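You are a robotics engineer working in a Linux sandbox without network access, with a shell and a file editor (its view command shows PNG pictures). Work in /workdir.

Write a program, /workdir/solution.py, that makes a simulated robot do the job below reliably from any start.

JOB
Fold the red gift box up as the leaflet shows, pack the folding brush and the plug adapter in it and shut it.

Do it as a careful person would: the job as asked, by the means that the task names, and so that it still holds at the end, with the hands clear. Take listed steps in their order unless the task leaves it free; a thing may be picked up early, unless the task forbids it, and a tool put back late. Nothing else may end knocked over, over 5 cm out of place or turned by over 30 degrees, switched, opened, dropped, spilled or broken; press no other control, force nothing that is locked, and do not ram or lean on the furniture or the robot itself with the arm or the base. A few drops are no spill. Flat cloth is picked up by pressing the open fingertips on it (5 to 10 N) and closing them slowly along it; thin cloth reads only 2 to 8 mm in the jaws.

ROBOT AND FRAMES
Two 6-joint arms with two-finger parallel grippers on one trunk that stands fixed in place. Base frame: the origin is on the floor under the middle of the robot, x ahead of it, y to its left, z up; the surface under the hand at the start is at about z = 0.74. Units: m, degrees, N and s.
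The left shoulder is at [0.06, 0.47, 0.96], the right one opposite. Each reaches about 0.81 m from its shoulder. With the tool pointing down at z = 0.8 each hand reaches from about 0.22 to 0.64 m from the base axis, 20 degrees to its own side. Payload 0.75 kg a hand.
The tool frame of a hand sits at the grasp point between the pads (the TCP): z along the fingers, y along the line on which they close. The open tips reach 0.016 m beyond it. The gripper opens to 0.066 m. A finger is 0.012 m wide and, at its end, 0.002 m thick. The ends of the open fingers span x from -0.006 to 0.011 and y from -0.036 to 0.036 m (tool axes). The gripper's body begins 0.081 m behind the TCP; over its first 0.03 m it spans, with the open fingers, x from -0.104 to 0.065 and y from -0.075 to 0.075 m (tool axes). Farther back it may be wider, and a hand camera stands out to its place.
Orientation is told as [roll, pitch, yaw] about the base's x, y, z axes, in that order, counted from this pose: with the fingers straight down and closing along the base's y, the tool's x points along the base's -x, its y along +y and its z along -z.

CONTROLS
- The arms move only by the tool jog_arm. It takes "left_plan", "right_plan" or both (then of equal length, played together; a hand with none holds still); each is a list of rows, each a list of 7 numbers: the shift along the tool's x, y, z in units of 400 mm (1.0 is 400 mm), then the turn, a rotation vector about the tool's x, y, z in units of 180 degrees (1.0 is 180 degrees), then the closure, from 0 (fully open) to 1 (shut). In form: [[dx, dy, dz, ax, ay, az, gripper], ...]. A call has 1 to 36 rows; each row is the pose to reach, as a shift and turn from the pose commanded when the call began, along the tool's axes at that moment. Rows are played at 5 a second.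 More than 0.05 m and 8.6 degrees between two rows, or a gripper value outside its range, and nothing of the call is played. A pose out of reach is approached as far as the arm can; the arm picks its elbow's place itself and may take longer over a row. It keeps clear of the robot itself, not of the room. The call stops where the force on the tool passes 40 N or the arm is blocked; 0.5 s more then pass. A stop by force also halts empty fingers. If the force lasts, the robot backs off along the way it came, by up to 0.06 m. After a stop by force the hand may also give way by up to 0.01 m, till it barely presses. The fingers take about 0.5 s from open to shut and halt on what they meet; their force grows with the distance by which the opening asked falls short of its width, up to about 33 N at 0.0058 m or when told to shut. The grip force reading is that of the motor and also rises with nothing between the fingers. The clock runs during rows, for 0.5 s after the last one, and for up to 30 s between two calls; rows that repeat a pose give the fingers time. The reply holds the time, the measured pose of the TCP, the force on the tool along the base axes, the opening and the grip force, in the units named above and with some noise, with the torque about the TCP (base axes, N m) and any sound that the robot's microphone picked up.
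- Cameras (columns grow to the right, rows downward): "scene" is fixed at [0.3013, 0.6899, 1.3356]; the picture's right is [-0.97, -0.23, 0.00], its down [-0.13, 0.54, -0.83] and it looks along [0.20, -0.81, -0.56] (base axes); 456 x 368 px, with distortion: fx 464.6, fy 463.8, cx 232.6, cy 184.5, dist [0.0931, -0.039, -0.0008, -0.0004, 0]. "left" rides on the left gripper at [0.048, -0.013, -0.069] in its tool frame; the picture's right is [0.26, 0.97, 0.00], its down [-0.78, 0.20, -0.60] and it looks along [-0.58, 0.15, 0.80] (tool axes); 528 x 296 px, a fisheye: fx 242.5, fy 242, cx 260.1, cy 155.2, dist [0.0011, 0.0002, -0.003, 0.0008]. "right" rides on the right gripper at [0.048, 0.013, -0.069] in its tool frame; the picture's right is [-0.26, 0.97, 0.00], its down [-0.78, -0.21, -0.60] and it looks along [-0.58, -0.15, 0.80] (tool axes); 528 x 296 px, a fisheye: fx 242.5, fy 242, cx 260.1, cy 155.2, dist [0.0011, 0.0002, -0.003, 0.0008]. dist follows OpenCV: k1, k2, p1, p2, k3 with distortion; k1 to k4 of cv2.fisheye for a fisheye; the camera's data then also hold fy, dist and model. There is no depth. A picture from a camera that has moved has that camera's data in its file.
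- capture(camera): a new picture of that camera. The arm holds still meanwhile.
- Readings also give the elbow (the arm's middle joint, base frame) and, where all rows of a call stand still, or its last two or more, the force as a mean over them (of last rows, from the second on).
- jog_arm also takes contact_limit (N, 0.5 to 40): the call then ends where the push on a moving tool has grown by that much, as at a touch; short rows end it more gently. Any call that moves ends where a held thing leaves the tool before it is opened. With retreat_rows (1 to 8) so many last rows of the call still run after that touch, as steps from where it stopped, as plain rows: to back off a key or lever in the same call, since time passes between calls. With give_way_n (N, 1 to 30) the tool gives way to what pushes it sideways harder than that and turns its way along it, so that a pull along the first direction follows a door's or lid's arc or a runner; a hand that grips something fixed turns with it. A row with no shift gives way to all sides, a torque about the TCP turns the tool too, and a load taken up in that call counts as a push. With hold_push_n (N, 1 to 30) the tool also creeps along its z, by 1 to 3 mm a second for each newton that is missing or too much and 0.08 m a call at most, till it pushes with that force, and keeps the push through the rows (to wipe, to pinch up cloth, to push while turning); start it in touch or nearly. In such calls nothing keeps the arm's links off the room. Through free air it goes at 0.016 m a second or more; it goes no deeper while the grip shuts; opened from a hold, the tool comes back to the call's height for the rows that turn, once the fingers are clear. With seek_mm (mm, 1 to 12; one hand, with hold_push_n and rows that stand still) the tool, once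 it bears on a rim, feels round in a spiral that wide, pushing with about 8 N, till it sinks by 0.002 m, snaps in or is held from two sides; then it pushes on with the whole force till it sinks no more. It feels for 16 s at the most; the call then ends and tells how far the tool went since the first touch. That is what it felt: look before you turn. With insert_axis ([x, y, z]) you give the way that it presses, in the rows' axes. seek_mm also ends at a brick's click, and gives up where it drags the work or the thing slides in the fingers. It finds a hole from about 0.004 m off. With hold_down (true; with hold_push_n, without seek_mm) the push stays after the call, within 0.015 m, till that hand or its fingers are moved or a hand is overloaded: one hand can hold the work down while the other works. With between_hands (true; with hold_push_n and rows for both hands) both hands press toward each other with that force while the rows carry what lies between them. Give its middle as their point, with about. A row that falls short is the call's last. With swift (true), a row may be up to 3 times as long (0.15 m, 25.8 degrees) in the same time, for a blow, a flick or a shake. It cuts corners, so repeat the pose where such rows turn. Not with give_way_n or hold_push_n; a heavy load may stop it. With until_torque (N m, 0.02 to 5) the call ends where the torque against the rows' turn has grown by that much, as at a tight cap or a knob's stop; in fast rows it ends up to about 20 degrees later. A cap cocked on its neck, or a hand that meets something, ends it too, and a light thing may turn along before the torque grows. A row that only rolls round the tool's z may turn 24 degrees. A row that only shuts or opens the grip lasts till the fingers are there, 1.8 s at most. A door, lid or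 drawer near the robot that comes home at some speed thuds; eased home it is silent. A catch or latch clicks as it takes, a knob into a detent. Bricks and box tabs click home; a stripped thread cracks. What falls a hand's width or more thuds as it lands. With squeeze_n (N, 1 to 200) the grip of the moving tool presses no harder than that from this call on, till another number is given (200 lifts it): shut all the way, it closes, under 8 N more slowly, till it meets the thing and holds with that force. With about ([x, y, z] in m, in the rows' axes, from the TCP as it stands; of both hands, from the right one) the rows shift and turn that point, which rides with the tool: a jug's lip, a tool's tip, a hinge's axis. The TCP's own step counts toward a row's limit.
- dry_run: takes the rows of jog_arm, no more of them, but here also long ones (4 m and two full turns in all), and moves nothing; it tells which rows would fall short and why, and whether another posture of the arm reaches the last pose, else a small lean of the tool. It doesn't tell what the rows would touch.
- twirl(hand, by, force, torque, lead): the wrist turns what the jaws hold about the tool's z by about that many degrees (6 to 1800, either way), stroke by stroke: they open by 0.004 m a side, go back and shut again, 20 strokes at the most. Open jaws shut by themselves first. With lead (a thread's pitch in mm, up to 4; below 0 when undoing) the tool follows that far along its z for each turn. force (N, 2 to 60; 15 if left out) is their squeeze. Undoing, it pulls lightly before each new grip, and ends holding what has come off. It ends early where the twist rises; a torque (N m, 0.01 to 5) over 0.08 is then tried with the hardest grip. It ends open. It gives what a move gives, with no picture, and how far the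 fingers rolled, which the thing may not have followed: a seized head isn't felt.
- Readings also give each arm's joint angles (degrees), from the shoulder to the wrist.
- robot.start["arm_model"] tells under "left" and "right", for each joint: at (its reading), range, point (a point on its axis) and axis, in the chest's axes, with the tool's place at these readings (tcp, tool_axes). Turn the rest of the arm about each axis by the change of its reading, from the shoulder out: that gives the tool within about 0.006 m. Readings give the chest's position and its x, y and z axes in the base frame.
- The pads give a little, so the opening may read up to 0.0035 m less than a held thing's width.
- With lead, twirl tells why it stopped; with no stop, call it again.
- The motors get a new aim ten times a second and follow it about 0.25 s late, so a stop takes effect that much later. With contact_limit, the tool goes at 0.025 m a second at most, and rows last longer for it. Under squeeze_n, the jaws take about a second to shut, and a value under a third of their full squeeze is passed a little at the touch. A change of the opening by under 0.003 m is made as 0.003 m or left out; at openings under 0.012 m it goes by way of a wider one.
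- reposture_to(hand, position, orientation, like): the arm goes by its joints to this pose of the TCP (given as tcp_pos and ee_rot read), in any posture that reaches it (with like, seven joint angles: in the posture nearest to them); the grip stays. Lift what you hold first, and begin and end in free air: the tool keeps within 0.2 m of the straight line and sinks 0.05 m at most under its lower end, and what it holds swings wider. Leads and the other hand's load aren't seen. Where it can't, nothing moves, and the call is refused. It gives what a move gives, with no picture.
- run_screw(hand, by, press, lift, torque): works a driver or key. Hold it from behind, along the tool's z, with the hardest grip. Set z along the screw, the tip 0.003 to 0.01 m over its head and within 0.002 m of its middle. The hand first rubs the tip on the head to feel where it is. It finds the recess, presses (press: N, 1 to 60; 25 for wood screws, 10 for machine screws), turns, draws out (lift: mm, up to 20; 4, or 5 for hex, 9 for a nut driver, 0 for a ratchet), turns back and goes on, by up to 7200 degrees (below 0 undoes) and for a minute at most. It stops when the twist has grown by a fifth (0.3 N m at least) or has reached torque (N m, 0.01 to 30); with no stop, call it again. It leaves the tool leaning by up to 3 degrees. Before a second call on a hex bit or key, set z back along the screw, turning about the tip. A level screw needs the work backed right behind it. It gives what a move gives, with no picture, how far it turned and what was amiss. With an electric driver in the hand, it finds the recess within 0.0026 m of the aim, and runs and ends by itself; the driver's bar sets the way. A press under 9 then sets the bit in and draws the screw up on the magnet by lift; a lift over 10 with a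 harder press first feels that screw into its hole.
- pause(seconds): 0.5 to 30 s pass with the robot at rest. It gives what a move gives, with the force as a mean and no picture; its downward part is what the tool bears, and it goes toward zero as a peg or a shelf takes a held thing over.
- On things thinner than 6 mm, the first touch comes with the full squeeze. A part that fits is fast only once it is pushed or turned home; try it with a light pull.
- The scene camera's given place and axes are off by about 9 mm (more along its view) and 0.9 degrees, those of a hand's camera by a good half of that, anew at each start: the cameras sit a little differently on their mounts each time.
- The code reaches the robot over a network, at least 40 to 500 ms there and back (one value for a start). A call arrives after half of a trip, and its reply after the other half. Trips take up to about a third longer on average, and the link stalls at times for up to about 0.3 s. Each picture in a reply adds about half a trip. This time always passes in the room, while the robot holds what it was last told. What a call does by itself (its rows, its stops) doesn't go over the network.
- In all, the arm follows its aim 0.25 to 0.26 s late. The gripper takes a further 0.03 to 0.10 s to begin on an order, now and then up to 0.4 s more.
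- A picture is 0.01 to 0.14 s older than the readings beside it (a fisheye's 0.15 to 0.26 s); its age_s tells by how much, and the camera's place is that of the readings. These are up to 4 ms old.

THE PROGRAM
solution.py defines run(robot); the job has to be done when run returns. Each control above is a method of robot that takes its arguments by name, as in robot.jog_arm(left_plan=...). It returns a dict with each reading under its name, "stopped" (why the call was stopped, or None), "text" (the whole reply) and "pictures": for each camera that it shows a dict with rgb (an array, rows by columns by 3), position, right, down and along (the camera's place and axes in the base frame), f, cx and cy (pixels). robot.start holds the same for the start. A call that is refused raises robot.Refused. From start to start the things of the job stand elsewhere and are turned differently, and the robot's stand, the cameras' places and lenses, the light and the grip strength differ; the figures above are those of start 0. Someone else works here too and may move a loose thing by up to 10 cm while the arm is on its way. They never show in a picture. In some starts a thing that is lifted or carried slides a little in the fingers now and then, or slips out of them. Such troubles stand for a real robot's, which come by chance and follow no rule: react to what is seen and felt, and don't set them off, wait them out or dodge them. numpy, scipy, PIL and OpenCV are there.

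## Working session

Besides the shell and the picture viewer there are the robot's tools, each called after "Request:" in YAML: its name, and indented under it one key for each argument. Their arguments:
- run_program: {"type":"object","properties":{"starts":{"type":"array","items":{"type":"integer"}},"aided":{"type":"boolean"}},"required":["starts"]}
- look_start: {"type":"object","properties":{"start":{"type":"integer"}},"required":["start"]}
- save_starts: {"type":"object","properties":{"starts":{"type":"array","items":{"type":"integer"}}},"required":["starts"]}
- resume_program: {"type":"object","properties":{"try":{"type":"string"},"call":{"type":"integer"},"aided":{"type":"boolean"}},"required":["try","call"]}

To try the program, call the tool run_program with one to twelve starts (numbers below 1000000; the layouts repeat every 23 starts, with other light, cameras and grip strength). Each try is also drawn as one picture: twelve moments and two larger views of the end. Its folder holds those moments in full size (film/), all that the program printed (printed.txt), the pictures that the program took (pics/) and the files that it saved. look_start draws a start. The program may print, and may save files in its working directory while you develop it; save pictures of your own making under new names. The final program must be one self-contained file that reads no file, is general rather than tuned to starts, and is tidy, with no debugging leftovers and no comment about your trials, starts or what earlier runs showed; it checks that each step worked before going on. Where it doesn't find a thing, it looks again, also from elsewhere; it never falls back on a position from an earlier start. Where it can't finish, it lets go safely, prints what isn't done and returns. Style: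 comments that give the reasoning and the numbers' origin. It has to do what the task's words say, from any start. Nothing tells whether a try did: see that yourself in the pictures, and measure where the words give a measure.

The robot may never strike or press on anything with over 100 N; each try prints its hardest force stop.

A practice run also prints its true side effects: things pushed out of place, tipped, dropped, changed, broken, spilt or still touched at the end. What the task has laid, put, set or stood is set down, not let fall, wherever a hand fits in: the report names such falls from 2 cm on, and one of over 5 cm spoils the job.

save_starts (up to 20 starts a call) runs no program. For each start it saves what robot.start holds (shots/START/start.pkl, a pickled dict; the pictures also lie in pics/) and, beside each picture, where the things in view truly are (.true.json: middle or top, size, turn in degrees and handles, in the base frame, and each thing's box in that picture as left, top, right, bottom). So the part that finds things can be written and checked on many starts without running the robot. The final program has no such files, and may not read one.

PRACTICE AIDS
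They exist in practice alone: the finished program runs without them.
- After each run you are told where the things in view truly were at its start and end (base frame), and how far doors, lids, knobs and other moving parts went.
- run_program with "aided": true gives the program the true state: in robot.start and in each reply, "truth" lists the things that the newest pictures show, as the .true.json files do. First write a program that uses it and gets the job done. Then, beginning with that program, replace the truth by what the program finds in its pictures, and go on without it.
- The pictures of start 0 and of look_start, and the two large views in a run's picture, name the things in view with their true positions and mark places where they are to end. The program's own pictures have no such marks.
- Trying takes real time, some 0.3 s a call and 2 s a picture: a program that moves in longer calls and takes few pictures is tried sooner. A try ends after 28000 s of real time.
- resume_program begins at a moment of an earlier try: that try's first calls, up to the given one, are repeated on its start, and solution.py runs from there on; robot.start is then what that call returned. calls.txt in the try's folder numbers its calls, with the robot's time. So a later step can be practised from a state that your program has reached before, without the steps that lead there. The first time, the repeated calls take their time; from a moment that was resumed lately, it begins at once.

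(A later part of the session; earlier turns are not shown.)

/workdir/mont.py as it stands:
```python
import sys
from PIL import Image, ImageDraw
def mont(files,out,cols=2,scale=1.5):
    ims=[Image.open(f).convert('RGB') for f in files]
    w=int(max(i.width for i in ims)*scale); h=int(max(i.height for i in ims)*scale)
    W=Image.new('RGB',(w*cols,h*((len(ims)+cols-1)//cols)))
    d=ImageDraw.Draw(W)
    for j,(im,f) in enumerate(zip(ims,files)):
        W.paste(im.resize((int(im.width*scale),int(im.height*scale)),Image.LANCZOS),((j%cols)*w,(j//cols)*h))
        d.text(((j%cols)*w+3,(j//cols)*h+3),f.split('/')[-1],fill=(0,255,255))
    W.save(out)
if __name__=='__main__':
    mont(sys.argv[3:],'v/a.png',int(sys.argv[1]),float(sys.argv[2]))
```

```bash
cd /workdir && ls runs/029_start8/pics/*.png runs/056_start8/pics/*.png runs/040_start8/pics/*.png | tr '\n' ' '; python3 mont.py 2 1.3 $(ls runs/029_start8/pics/*right.png | head -3) $(ls runs/056_start8/pics/*right.png | head -2) $(ls runs/040_start8/pics/*right.png | head -1)
```

```text
runs/029_start8/pics/098_right.png runs/029_start8/pics/104_scene.png runs/029_start8/pics/116_scene.png runs/029_start8/pics/128_right.png runs/029_start8/pics/140_right.png runs/029_start8/pics/163_right.png runs/029_start8/pics/180_right.png runs/029_start8/pics/181_scene.png runs/029_start8/pics/192_right.png runs/029_start8/pics/215_left.png runs/029_start8/pics/227_right.png runs/029_start8/pics/248_left.png runs/029_start8/pics/260_right.png runs/029_start8/pics/261_scene.png runs/040_start8/pics/341_right.png runs/056_start8/pics/488_scene.png runs/056_start8/pics/489_scene.png runs/056_start8/pics/503_right.png runs/056_start8/pics/506_scene.png runs/056_start8/pics/520_right.png runs/056_start8/pics/523_scene.png runs/056_start8/pics/543_scene.png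 runs/056_start8/pics/550_scene.png runs/056_start8/pics/562_scene.png 
```

View /workdir/v/a.png

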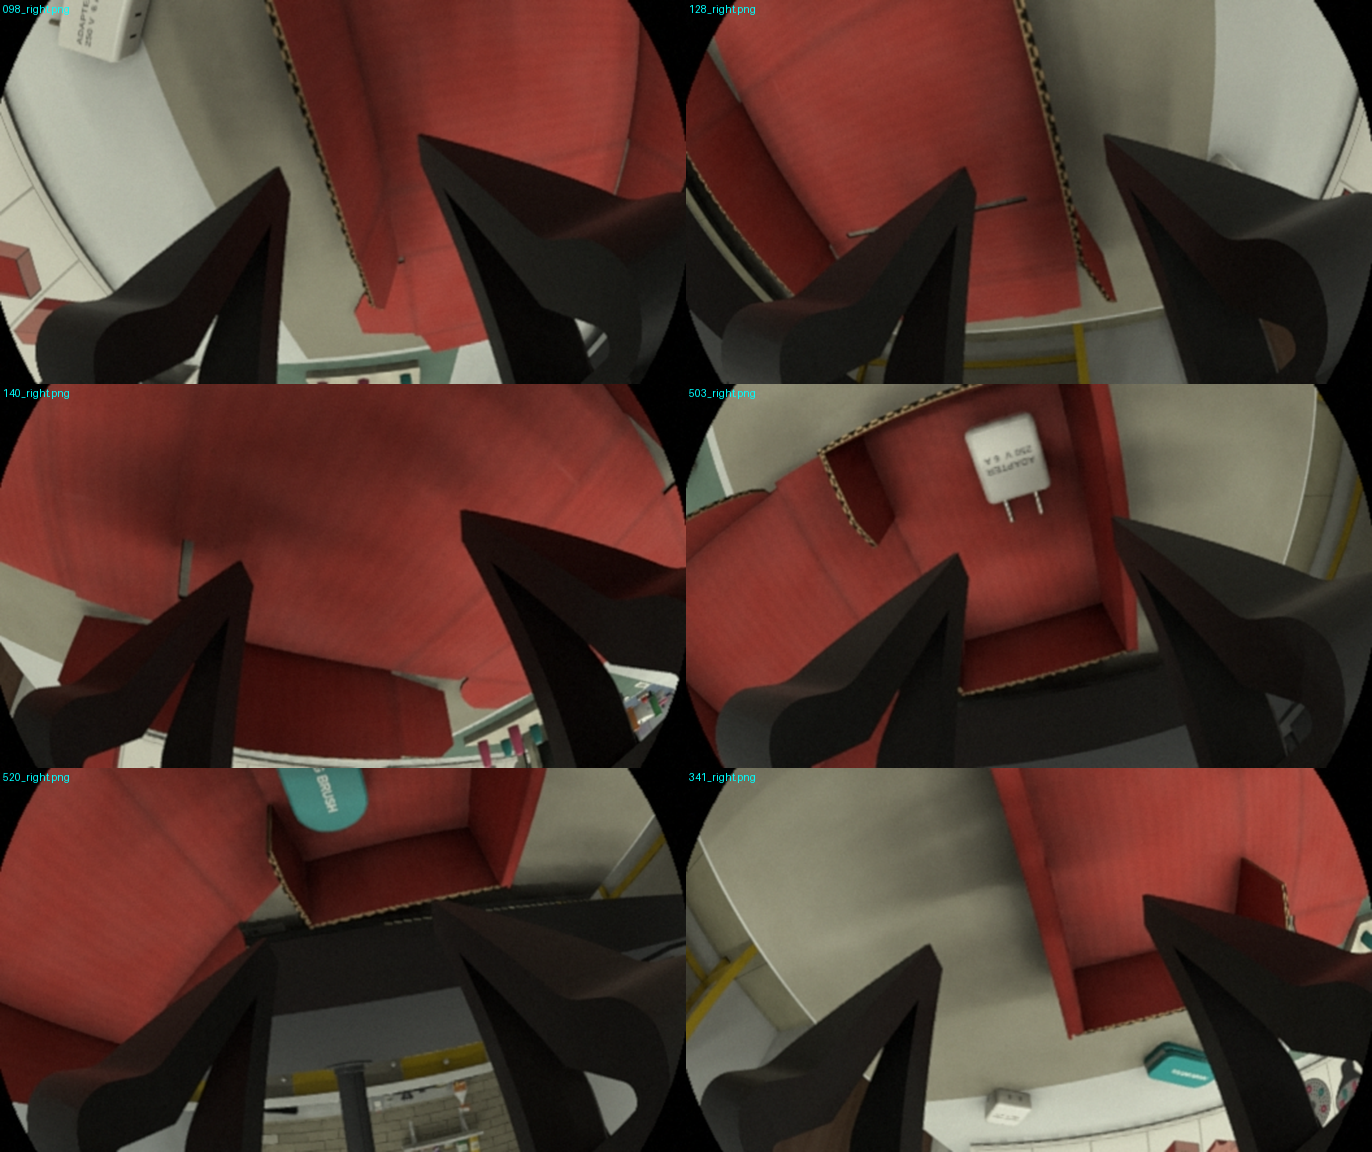

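```bash
cd /workdir; ls; wc -l src/*.py explib.py devrun.py exp2.py; cat src/geo.py
```

```text
cal1.pkl
cal5.pkl
cal6.pkl
dev.py
devlib.py
devrun.py
exp2.py
exp3.py
exp_wings.py
explib.py
lib.py
mk.sh
mont.py
old
pics
resume.pkl
runs
shots
solution.py
src
start0
t.py
t2.py
v
  216 src/arm.py
  119 src/geo.py
  114 src/x_1box.py
    8 src/x_2ops.py
   19 src/x_3shape.py
  377 explib.py
   54 devrun.py
   21 exp2.py
  928 total
import cv2
import numpy as np
from scipy.optimize import least_squares
from scipy.spatial.transform import Rotation

# ---------------------------------------------------------------- geometry
# Poses are 4x4 matrices in metres; most helpers also take stacks of them.

X, Y, Z = np.eye(3)
TABLE = 0.74


def mm(*values):
    return np.array(values, float) / 1000


def unit(v):
    return np.asarray(v, float) / np.linalg.norm(v, axis=-1, keepdims=True)


def pose(R=np.eye(3), p=(0, 0, 0)):
    R, p = np.asarray(R, float), np.asarray(p, float)
    T = np.zeros(np.broadcast_shapes(R.shape[:-2], p.shape[:-1]) + (4, 4))
    T[..., :3, :3], T[..., :3, 3], T[..., 3, 3] = R, p, 1
    return T


def rotation(v):
    return cv2.Rodrigues(np.asarray(v, float))[0]


def rotvec(R):
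    return Rotation.from_matrix(R).as_rotvec()


def about(axis, radians):
    """Turn about coordinate axis 0, 1 or 2."""
    c, s = np.cos(radians), np.sin(radians)
    i, j = (axis + 1) % 3, (axis + 2) % 3
    T = np.zeros(np.shape(c) + (4, 4))
    T[..., axis, axis] = T[..., 3, 3] = 1
    T[..., i, i], T[..., j, j], T[..., j, i], T[..., i, j] = c, c, s, -s
    return T


def turn(axis, degrees):
    return about(axis, np.radians(degrees))


def move(*millimetres):
    return pose(p=np.stack(np.broadcast_arrays(*millimetres), -1) / 1000)


def twist(v):
    return pose(rotation(v[:3]), v[3:6])


def inv(T):
    Rt = np.swapaxes(T[..., :3, :3], -1, -2)
    return pose(Rt, -(Rt @ T[..., :3, 3:])[..., 0])


def apply(T, points):
    points = np.asarray(points, float)
    moved = points @ np.swapaxes(T[..., :3, :3], -1, -2)
    return moved + (T[..., None, :3, 3] if points.ndim > 1 else T[..., :3, 3])


def between(A, B, t):
    R = A[:3, :3] @ rotation(t * rotvec(A[:3, :3].T @ B[:3, :3]))
    return pose(R, A[:3, 3] + t * (B[:3, 3] - A[:3, 3]))


def apart(A, B):
    """Distance (m) and angle (degrees) between two poses."""
    cos = (np.sum(A[:3, :3] * B[:3, :3]) - 1) / 2
    return np.linalg.norm(B[:3, 3] - A[:3, 3]), np.degrees(np.arccos(np.clip(cos, -1, 1)))


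def polyline(poses, step, degrees):
    """The poses, with straight pieces filled in between them."""
    out = [poses[0]]
    for A, B in zip(poses, poses[1:]):
        d, a = apart(A, B)
        n = int(max(1, np.ceil(d / step), np.ceil(a / degrees)))
        out += [between(A, B, k / n) for k in range(1, n + 1)]
    return np.array(out)


def wrap(degrees):
    return (degrees + 180) % 360 - 180


def camera_pose(pic):
    u, _, vt = np.linalg.svd(np.array([pic["right"], pic["down"], pic["along"]], float).T)
    return pose(u @ vt, pic["position"])


def project(pic, points):
    """Pixels of points given in the camera's frame."""
    k = pic["dist"]
    x, y, z = np.moveaxis(np.asarray(points, float), -1, 0)
    if pic["model"] == "fisheye":
        r = np.hypot(x, y) + 1e-12
        t = np.minimum(np.arctan2(r, z), 1.7)
        d = t * np.polyval([k[3], k[2], k[1], k[0], 1], t * t) / r
        u, v = x * d, y * d
    else:
        x, y = x / np.maximum(z, 1e-3), y / np.maximum(z, 1e-3)
        r2 = np.minimum(x * x + y * y, 1.5)
        d = np.polyval([k[4], k[1], k[0], 1], r2)
        u = x * d + 2 * k[2] * x * y + k[3] * (r2 + 2 * x * x)
        v = y * d + k[2] * (r2 + 2 * y * y) + 2 * k[3] * x * y
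    return np.stack([pic["f"] * u + pic["cx"], pic["fy"] * v + pic["cy"]], -1)


def sample(image, uv):
    uv = uv.astype(np.float32)
    return cv2.remap(image, uv[..., 0], uv[..., 1], cv2.INTER_LINEAR, borderMode=cv2.BORDER_REPLICATE)
```

```bash
cd /workdir; cat src/arm.py
```

```text
# -------------------------------------------------------------------- arms

class Trouble(Exception):
    """A step did not go as planned."""


DOWN = turn(1, 180)
LINKS = 0.3059, 0.3, 0.2          # upper arm, forearm, wrist to TCP (arm_model)
KINK = np.radians(11.31)          # the upper arm's bend: its angle less the shoulder's reading
LIMITS = np.radians([[-175, -92.7, -9.3, -175, -105, -175], [175, 81.3, 166.7, 175, 126, 175]])
STIFFNESS = np.degrees([0.9, 4.6, 4.0, 0.6, 0.65, 0.18])  # N m / rad, from pressing on the table
JOINTS = [0, 1, 3, 4, 5, 6]       # of the seven readings; the third never moves


class Arm:
    """Kinematics and servo model of one arm.

    `err` holds what the readings don't know: the base's turn and shift (6), the joints'
    zero errors (6) and the camera's mount (6). Poses that include it are called true.
    """

    def __init__(self, hand, start):
        self.hand = hand
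        self.mirror = np.array([-1, 1, 1, -1, 1, -1]) if hand == "left" else np.ones(6)
        self.kink = np.array([0, KINK, -KINK, 0, 0, 0])
        self.shoulder = np.add(start["arm_model"][hand]["point"][1], start["chest position"])
        self.err = np.zeros(18)
        self.update(start)
        self.mount = inv(self.read) @ camera_pose(start["pictures"][hand])
        self.command = self.read      # the pose last commanded
        self.aim = self.q             # the joints that command is to give
        self.sense = np.zeros(6)      # the way each joint last moved
        self.closure = 0.0

    def update(self, reply):
        R = Rotation.from_euler("xyz", reply[self.hand + "_ee_rot"], degrees=True).as_matrix()
        self.read = pose(R, reply[self.hand + "_tcp_pos"]) @ DOWN
        q = np.radians(reply[self.hand + "_joint angles"])[JOINTS] * self.mirror + self.kink
        self.q = self.refine(q, self.read)
        self.gap = 1000 * reply[self.hand + "_finger_gap"]
        self.force = np.array(reply.get(self.hand + "_mean force", reply[self.hand + "_force"]))

    def chain(self, q, err):
        """Frames after each joint, and the tool's."""
        q = np.asarray(q) + err[6:12]
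        T, frames = pose(p=self.shoulder) @ twist(err), []
        for i, (axis, length) in enumerate(zip((2, 1, 1, 2, 1, 2), (0, 0, LINKS[0], LINKS[1], 0, 0))):
            T = T @ pose(p=length * Z) @ about(axis, q[..., i])
            frames.append(T)
        return frames + [T @ pose(p=LINKS[2] * Z)]

    def fk(self, q, err=None):
        return self.chain(q, self.err if err is None else err)[-1]

    def nominal(self, q):
        return self.fk(q, np.zeros(18))

    def axes(self, q):
        """Origins and axes of the joints, and the tool's pose."""
        frames = self.chain(q, np.zeros(18))
        axes = [T[:3, k] for T, k in zip(frames, (2, 1, 1, 2, 1, 2))]
        return np.array(frames)[:6, :3, 3], np.array(axes), frames[-1]

    def refine(self, q, read):
        """The joint readings are rounded to 0.1 degrees; the pose reading is finer."""
        at, axes, T = self.axes(q)
        J = np.vstack([np.cross(axes, T[:3, 3] - at).T, 0.1 * axes.T])
        e = np.r_[read[:3, 3] - T[:3, 3], 0.1 * rotvec(read[:3, :3] @ T[:3, :3].T)]
        return q + np.linalg.solve(J.T @ J + 1e-4 * np.eye(6), J.T @ e)

    def ik(self, T):
        """Joints for true poses, elbow up and wrist not flipped; NaN where out of reach."""
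        T = inv(pose(p=self.shoulder) @ twist(self.err)) @ T
        x, y, z = np.moveaxis(T[..., :3, 3] - LINKS[2] * T[..., :3, 2], -1, 0)
        a, b = LINKS[:2]
        cos = (x * x + y * y + z * z - a * a - b * b) / (2 * a * b)
        bend = np.arccos(np.where(np.abs(cos) < 1, cos, np.nan))
        waist = np.arctan2(y, x)
        lift = np.arctan2(np.hypot(x, y), z) - np.arctan2(b * np.sin(bend), a + b * np.cos(bend))
        M = about(1, -lift - bend) @ about(2, -waist) @ T
        wrist = [np.arctan2(M[..., 1, 2], M[..., 0, 2]), np.arccos(np.clip(M[..., 2, 2], -1, 1)),
                 np.arctan2(M[..., 2, 1], -M[..., 2, 0])]
        return np.stack([waist, lift, bend] + wrist, -1) - self.err[6:12]

    def slack(self, q):
        """Degrees left along a joint path (last but one axis) to a limit or a singular posture."""
        room = np.degrees(np.minimum(q - LIMITS[0], LIMITS[1] - q))
        room[..., 1] *= 2         # a degree at the shoulder is worth more than one at the wrist
        room[..., 2] = np.minimum(room[..., 2], np.degrees(q[..., 2]) - 15)
        room[..., 4] = np.minimum(room[..., 4], np.degrees(q[..., 4]) - 8)
        jump = np.abs(np.diff(q, axis=-2)).max((-1, -2), initial=0) > 2.2
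        return np.where(jump, -99, np.nan_to_num(room, nan=-99).min((-1, -2)))

    @property
    def now(self):
        return self.fk(self.q)

    @property
    def goal(self):
        return self.fk(self.aim)

    def camera(self, q, err=None):
        err = self.err if err is None else err
        return self.fk(q, err) @ self.mount @ twist(err[12:])

    def lead(self, q, push):
        """The command that brings the soft joints to q and has them push with that force (N).

        Each joint sags under the links' weight and trails its command by a friction band;
        masses and bands were fitted to free moves.
        """
        at, axes, T = self.axes(q)
        weight = np.zeros(6)
        for mass, centre, n in ((0.8, (at[1] + at[2]) / 2, 2), (0.75, (at[2] + at[4]) / 2, 4),
                                (0.75, apply(T, mm(-15, 0, -120)), 6), (0.1, apply(T, mm(0, 0, -148)), 5)):
            weight[:n] += np.sum(axes[:n] * np.cross(centre - at[:n], -9.81 * mass * Z), 1)
        sag = np.radians([0, 0.158, 0.18, 0.65, 0.45, 0]) * weight
        band = np.radians([0.26, 0.13 + 0.08 * abs(weight[1]), 0.45, 0.12, 0.09, 0.22])
        self.sense = np.clip(self.sense + (q - self.aim) / np.radians(0.08), -1, 1)
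        self.aim = q
        return q - sag + self.sense * band + np.cross(axes, T[:3, 3] - at) @ push / STIFFNESS


def closure_for(gap):
    return float(np.clip(1 - gap / 66, 0, 1))


class Body:
    """Plays paths of true poses on the robot and takes pictures."""

    def __init__(self, robot):
        self.robot = robot
        self.arms = [Arm(hand, robot.start) for hand in ("left", "right")]
        self.reply = robot.start

    def call(self, control, **arguments):
        try:
            reply = getattr(self.robot, control)(**arguments)
        except self.robot.Refused as refusal:
            raise Trouble(f"{control} was refused: {refusal}")
        if "left_tcp_pos" in reply:
            self.reply = reply
            for arm in self.arms:
                arm.update(reply)
        return reply

    def sync(self, arm, q):
        """Go to joints q close by. Rows are relative to the last command; this makes it known exactly."""
        q = arm.lead(q, np.zeros(3))
        T = arm.nominal(q)
        like = np.zeros(7)
        like[JOINTS] = np.degrees((q - arm.kink) * arm.mirror)
        angles = Rotation.from_matrix((T @ DOWN)[:3, :3]).as_euler("xyz", degrees=True)
        self.call("reposture_to", hand=arm.hand, position=T[:3, 3].tolist(), orientation=angles.tolist(),
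                  like=like.tolist())
        arm.command = T

    def play(self, arm, joints, gap=None, push=0.0, hold=0, **options):
        self.together([(arm, joints, gap, push)], hold, **options)

    def together(self, tracks, hold=0, **options):
        """Play equally long tracks (arm, joints, gaps in mm, push in N: downward or a vector)."""
        arms, paths = [track[0] for track in tracks], []
        for arm, joints, gap, push in tracks:
            gaps = np.broadcast_to(66 * (1 - arm.closure) if gap is None else gap, len(joints))
            push = -push * Z if np.isscalar(push) else push
            paths.append([(arm.nominal(arm.lead(q, push)), closure_for(g)) for q, g in zip(joints, gaps)])
        rows, last = [], [arm.command for arm in arms]
        for goals in zip(*paths):
            n = max(len(polyline([A, B], 0.048, 8.3)) - 1 for A, (B, _) in zip(last, goals))
            rows += [[(between(A, B, k / n), c) for A, (B, c) in zip(last, goals)] for k in range(1, n + 1)]
            last = [B for B, _ in goals]
        rows += rows[-1:] * hold
        for i in range(0, len(rows), 36):
            plans = {arm.hand + "_plan": [] for arm in arms}
            for row in rows[i:i + 36]:
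                for arm, (T, closure) in zip(arms, row):
                    D = inv(arm.command) @ T
                    plans[arm.hand + "_plan"].append([*D[:3, 3] / 0.4, *rotvec(D[:3, :3]) / np.pi, closure])
            reply = self.call("jog_arm", **{k: np.array(v).tolist() for k, v in plans.items()}, **options)
            stopped = reply["stopped"]
            for arm, (T, closure) in zip(arms, row):
                arm.command, arm.closure = T, closure
                if stopped:
                    arm.command, arm.aim = arm.read, arm.q
            if stopped:
                raise Trouble(f"the arm was stopped: {reply['stopped']}")

    def go(self, arm, *poses, step=0.015, degrees=5, **how):
        """Follow straight pieces through true poses."""
        joints = arm.ik(polyline([arm.goal, *poses], step, degrees))
        if arm.slack(joints) < -4:
            raise Trouble(f"the {arm.hand} arm cannot follow its path")
        self.play(arm, joints[1:], **how)

    def swing(self, arm, q, **how):
        """Go to q along a straight line in joint space."""
        dense = np.linspace(arm.aim, q, int(np.abs(q - arm.aim).max() / 0.015) + 2)
        poses, keep = arm.fk(dense), [0]
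        for i in range(1, len(dense)):
            d, a = apart(poses[keep[-1]], poses[i])
            if d > 0.03 or a > 6.5:
                keep.append(i)
        self.play(arm, np.vstack([dense[keep[1:]], q]), **how)

    def wait(self, seconds):
        self.call("pause", seconds=seconds)

    def picture(self, arm=None):
        name = arm.hand if arm else "scene"
        pic = dict(self.call("capture", camera=name)["pictures"][name], arm=arm)
        if arm:
            pic.update(q=arm.refine(arm.q, camera_pose(pic) @ inv(arm.mount)), gap=arm.gap)
        return pic
```

```bash
cd /workdir; cat src/x_1box.py src/x_2ops.py src/x_3shape.py
```

```text
CARD=3.0
def _panels():
    def both(half): return half+[(-x,y) for x,y in half[::-1]]
    P={'base':(None,None,None,both([(91.5,-66.5),(91.5,66.5)])),
       'front':('base',(0,-66.5),(-1,0),both([(92,-123.5),(92,-66.5)])),
       'rim':('front',(0,-123.5),(-1,0),both([(88.8,-130.5),(89,-123.5)])),
       'inner':('rim',(0,-130.5),(-1,0),both([(33,-187),(34.5,-190),(65,-190),(66.5,-187),(86.5,-187),(88.8,-130.5)])),
       'back':('base',(0,66.5),(1,0),both([(92,66.5),(92,123.8)])),
       'lid':('back',(0,123.8),(1,0),both([(88,123.8),(88,246.6)])),
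       'flap':('lid',(0,246.6),(1,0),both([(82,246.6),(70.5,295)]))}
    ear=[(94.5,63.2),(146.5,63.2),(146.5,104.3),(137,122.5),(94.5,122.5)]
    wing=[(87,128.3),(96,130),(107,137),(117,148),(127,163),(137,182),(137,221.5),(87,239.8)]
    for n,k in (('R',1),('L',-1)):
        P['side'+n]=('base',(91.5*k,0),(0,-k),[(k*x,y) for x,y in ((91.5,-63.2),(148.5,-63.2),(148.5,63.2),(91.5,63.2))])
        P['earF'+n]=('side'+n,(0,-63.2),(-1,0),[(k*x,-y) for x,y in ear])
        P['earB'+n]=('side'+n,(0,63.2),(1,0),[(k*x,y) for x,y in ear])
        P['wing'+n]=('lid',(87*k,0),(0,-k),[(k*x,y) for x,y in wing])
    return P
PANELS=_panels()
def _rims():
    out={}
    for name,(_,_,_,poly) in PANELS.items():
        poly=np.array(poly,float); pts=[];dirs=[];mid=[]
        for a,b in zip(poly,np.roll(poly,-1,0)):
            n=int(np.ceil(np.linalg.norm(b-a)/5))
            for k in range(2*n): pts.append(a+(b-a)*k/(2*n)); dirs.append(unit(b-a)); mid.append(k%2==1 and n>1)
        out[name]=(np.array(pts)/1000,np.c_[dirs,np.zeros(len(dirs))],np.array(mid))
    return out
RIMS=_rims()
class Box:
    def __init__(s,x,y,yaw):
        s.v=dict(x=x,y=y,yaw=yaw,**{n:0. for n in PANELS if n!='base'})
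    def copy(s,**k):
        b=Box(0,0,0); b.v=dict(s.v,**k); return b
    @property
    def F(s): return pose(rotation([0,0,np.radians(s.v['yaw'])]),[s.v['x'],s.v['y'],TABLE])
    def frames(s):
        out={'base':s.F}
        for n,(parent,at,axis,_) in PANELS.items():
            if parent:
                R=rotation(np.r_[axis,0]*np.radians(s.v[n])); c=np.r_[at,CARD/2]/1000
                out[n]=out[parent]@pose(R,c-R@c)
        return out
    def mask(s,pic,C,k=1):
        H,W=pic['rgb'].shape[:2]; m=np.zeros((H*k,W*k),np.uint8); Ci=inv(C); fr=s.frames()
        for n,(P,_,_) in RIMS.items():
            for z in (0,CARD/2,CARD):
                Q=apply(Ci@fr[n],np.c_[P[::2],np.full(len(P[::2]),z/1000)])
                if Q[:,2].max()>0: cv2.fillPoly(m,[np.round(((np.clip(project(pic,Q),-900,1500)+.5)*k-.5)*16).astype(np.int32)],1,shift=4)
        return m
    def outline(s,pic,C):
        """rim points that lie on the box's outline in this picture: panel, place, outward normal (px)"""
        k=3; m=s.mask(pic,C,k); H,W=pic['rgb'].shape[:2]; Ci=inv(C); fr=s.frames(); out=[]
        for n,(P,D,mid) in RIMS.items():
            P=np.vstack([np.c_[P[mid],np.full(mid.sum(),z)] for z in (0,CARD/1000)]); D=np.vstack([D[mid]]*2)
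            uv=project(pic,apply(Ci@fr[n],P)); t=project(pic,apply(Ci@fr[n],P+D*1e-3))-uv
            N=np.c_[t[:,1],-t[:,0]]/(np.linalg.norm(t,axis=1)[:,None]+1e-9)
            ok=(uv>4).all(1)&(uv<[W-5,H-5]).all(1)&(apply(Ci@fr[n],P)[:,2]>0.01)
            def inside(d):
                q=np.clip(np.round((uv+N*d+.5)*k-.5).astype(int),0,[W*k-1,H*k-1]); return m[q[:,1],q[:,0]]>0
            a=~(inside(.6)|inside(3)|inside(5)); b=~(inside(-.6)|inside(-3)|inside(-5)); ok&=a!=b
            if ok.any(): out.append((n,P[ok],uv[ok],(N*np.where(a,1,-1)[:,None])[ok]))
        return out
def colours(pic):
    if 'red' not in pic:
        f=cv2.GaussianBlur(pic['rgb'].astype(np.float32),(0,0),0.7)
        pic['red']=(f[...,0]-np.maximum(f[...,1],f[...,2]))/(f[...,0]+25); pic['lum']=f[...,1:].mean(2)
        pic['dark']=0.33*np.percentile(pic['lum'],92)
    return pic['red'],pic['lum']
def match(box,pic,C,reach):
    """for each outline point the nearest step from red card to a bright background, along its normal"""
    red,lum=colours(pic); out=[]; k=np.arange(-reach-3,reach+3.1,.5); d=k[6:-6]
    for n,P,uv,N in box.outline(pic,C):
        Q=uv[:,None]+N[:,None]*k[None,:,None]; v=sample(red,Q); l=sample(lum,Q)
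        g=(v[:,4:-8]-v[:,8:-4])*((l[:,12:]>pic['dark'])&(v[:,12:]<0.2)&(v[:,:-12]>0.25))
        i=np.arange(len(g)); j=np.clip(np.argmax(g*(1-.4*np.abs(d)/reach),1),1,len(d)-2); a,b,c=g[i,j-1],g[i,j],g[i,j+1]
        ok=(b>0.12)&(b>=a)&(b>=c); off=d[j]+np.clip(.25*(a-c)/(a-2*b+c-1e-9),-.25,.25)
        if ok.any(): out.append((n,P[ok],(uv+N*off[:,None])[ok],N[ok]))
    return out
def misses(box,pic,C,found,fr=None):
    fr=fr or box.frames(); Ci=inv(C)
    return np.concatenate([((project(pic,apply(Ci@fr[n],P))-uv)*N).sum(1) for n,P,uv,N in found]+[np.zeros(0)])
def fit_camera(box,pic,C,reaches=(40,25,12,6,3,2)):
    """camera pose that lays the model on the picture, with the square root of its information"""
    fr=box.frames()
    for reach in reaches:
        found=match(box,pic,C,reach)
        if sum(len(f[1]) for f in found)<30: return None
        r=least_squares(lambda x:np.r_[misses(box,pic,C@twist(x),found,fr),x*[10,10,10,30,30,30]],np.zeros(6),loss='cauchy',f_scale=max(reach/4,.5),max_nfev=8)
        C=C@twist(r.x)
    e=np.abs(r.fun[:-6])
    return C,r.jac.T@r.jac,int((e<1).sum()),float(np.median(e))
def top_view(pic,C,res=0.004,z=TABLE+0.003):
    U,V=np.meshgrid(np.arange(0,0.9,res),np.arange(-0.7,0.7,res),indexing='ij')
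    P=apply(inv(C),np.stack([U,V,np.full_like(U,z)],-1)); uv=project(pic,P); H,W=pic['rgb'].shape[:2]
    return uv,(P[...,2]>0.02)&(uv>0).all(-1)&(uv<[W-1,H-1]).all(-1)
def find_blank(views):
    res=0.004; vote=0
    for pic,C in views:
        red,lum=colours(pic); uv,ok=top_view(pic,C,res); r=sample(red,uv); l=sample(lum,uv)
        vote=vote+ok*np.where(r>0.3,1.,np.where(l>pic['dark'],-1.,0.))
    vote=np.clip(vote,-1,1).astype(np.float32); best=(-1e9,)
    for yaw in range(-180,180,3):
        t=np.zeros((161,161),np.uint8); R=rotation([0,0,np.radians(yaw)])[:2,:2]
        for P,_,_ in RIMS.values(): cv2.fillPoly(t,[np.round((P@R.T/res+80)[:,::-1]*16).astype(np.int32)],1,shift=4)
        s=cv2.filter2D(vote,-1,t.astype(np.float32),borderType=cv2.BORDER_CONSTANT); i,j=np.unravel_index(s.argmax(),s.shape)
        best=max(best,(s[i,j]/t.sum(),i*res,j*res-0.7,float(yaw)))
    return Box(*best[1:]),best[0]
def draw(box,pic,C,k=2):
    im=cv2.resize(pic['rgb'],None,fx=k,fy=k,interpolation=cv2.INTER_CUBIC); fr=box.frames()
    for n,(P,_,_) in RIMS.items():
        Q=apply(inv(C)@fr[n],np.c_[P,np.full(len(P),CARD/2000)])
        cv2.polylines(im,[np.round(((np.clip(project(pic,Q),-900,1500)+.5)*k-.5)*16).astype(np.int32)],True,(0,255,0),1,cv2.LINE_AA,4)
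    return im
def hinge(box,name):
    """frame on the parent's top face at the crease: x out across it, y along it, z up"""
    parent,at,axis,_=PANELS[name]; a=np.r_[axis,0]
    return box.frames()[parent]@pose(np.array([np.cross(Z,a),-a,Z]).T,mm(*at,CARD))
def straddle(H,roll=0,gap=66,lean=0,spin=1,at=(0,0,0)):
    """the fingers close across the crease; the inner one's tip is at `at`, the hand rolls inward about it"""
    corner=3 if abs(lean)<1 else 3-6*np.sign(lean*spin)
    return H@move(*at)@turn(1,-np.asarray(roll,float))@turn(0,lean)@turn(2,-90*spin)@DOWN@move(-corner,spin*np.asarray(gap)/2,-16)
HAND=np.array([[-32,-76,-100,30,76,-71],[-40,-28,-230,28,28,-100],[-115,-24,-135,-40,24,-95],[30,-24,-92,62,24,-70]],float)
def _edges(lo,hi,step=20):
    g=np.stack(np.meshgrid(*[np.linspace(a,b,int(np.ceil((b-a)/step))+1) for a,b in zip(lo,hi)]),-1).reshape(-1,3)
    return g[((g==lo)|(g==hi)).sum(1)>=2]
HULL=np.vstack([_edges(b[:3],b[3:]) for b in HAND])
def hand_points(gap):
    d=np.array([0,22,44,66.,87]); w=np.minimum(d,66)
    f=[np.c_[3-.05*w+sx*(6+.33*w),sy*(gap/2+o*(2+.38*w)),16-d] for sx in(1,-1) for sy in(1,-1) for o in(0,1)]
    return np.vstack([HULL]+f)/1000
def hand_distance(T,gap,points):
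    """least distance (mm) from each tool pose's hand to the points"""
    p=apply(inv(T),points).astype(np.float32)*1000; x,y,z=np.moveaxis(p,-1,0)
    def sdf(a,b,c): return np.sqrt(np.maximum(a,0)**2+np.maximum(b,0)**2+np.maximum(c,0)**2)+np.minimum(np.maximum(np.maximum(a,b),c),0)
    w=np.clip(16-z,0,66); ay=np.abs(y); out=ay-np.reshape(gap,(-1,1))/2
    d=sdf(.95*(np.abs(x-3+.05*w)-6-.33*w),np.maximum(-out,.93*(out-2-.38*w)),np.maximum(z-16,-71-z))
    for x0,_,z0,x1,y1,z1 in HAND: d=np.minimum(d,sdf(np.maximum(x0-x,x-x1),ay-y1,np.maximum(z0-z,z-z1)))
    return d.min(-1)
def card_points(box,names):
    fr=box.frames(); return np.vstack([apply(fr[n],np.c_[RIMS[n][0][::3],np.full(len(RIMS[n][0][::3]),.0015)]) for n in names])
```

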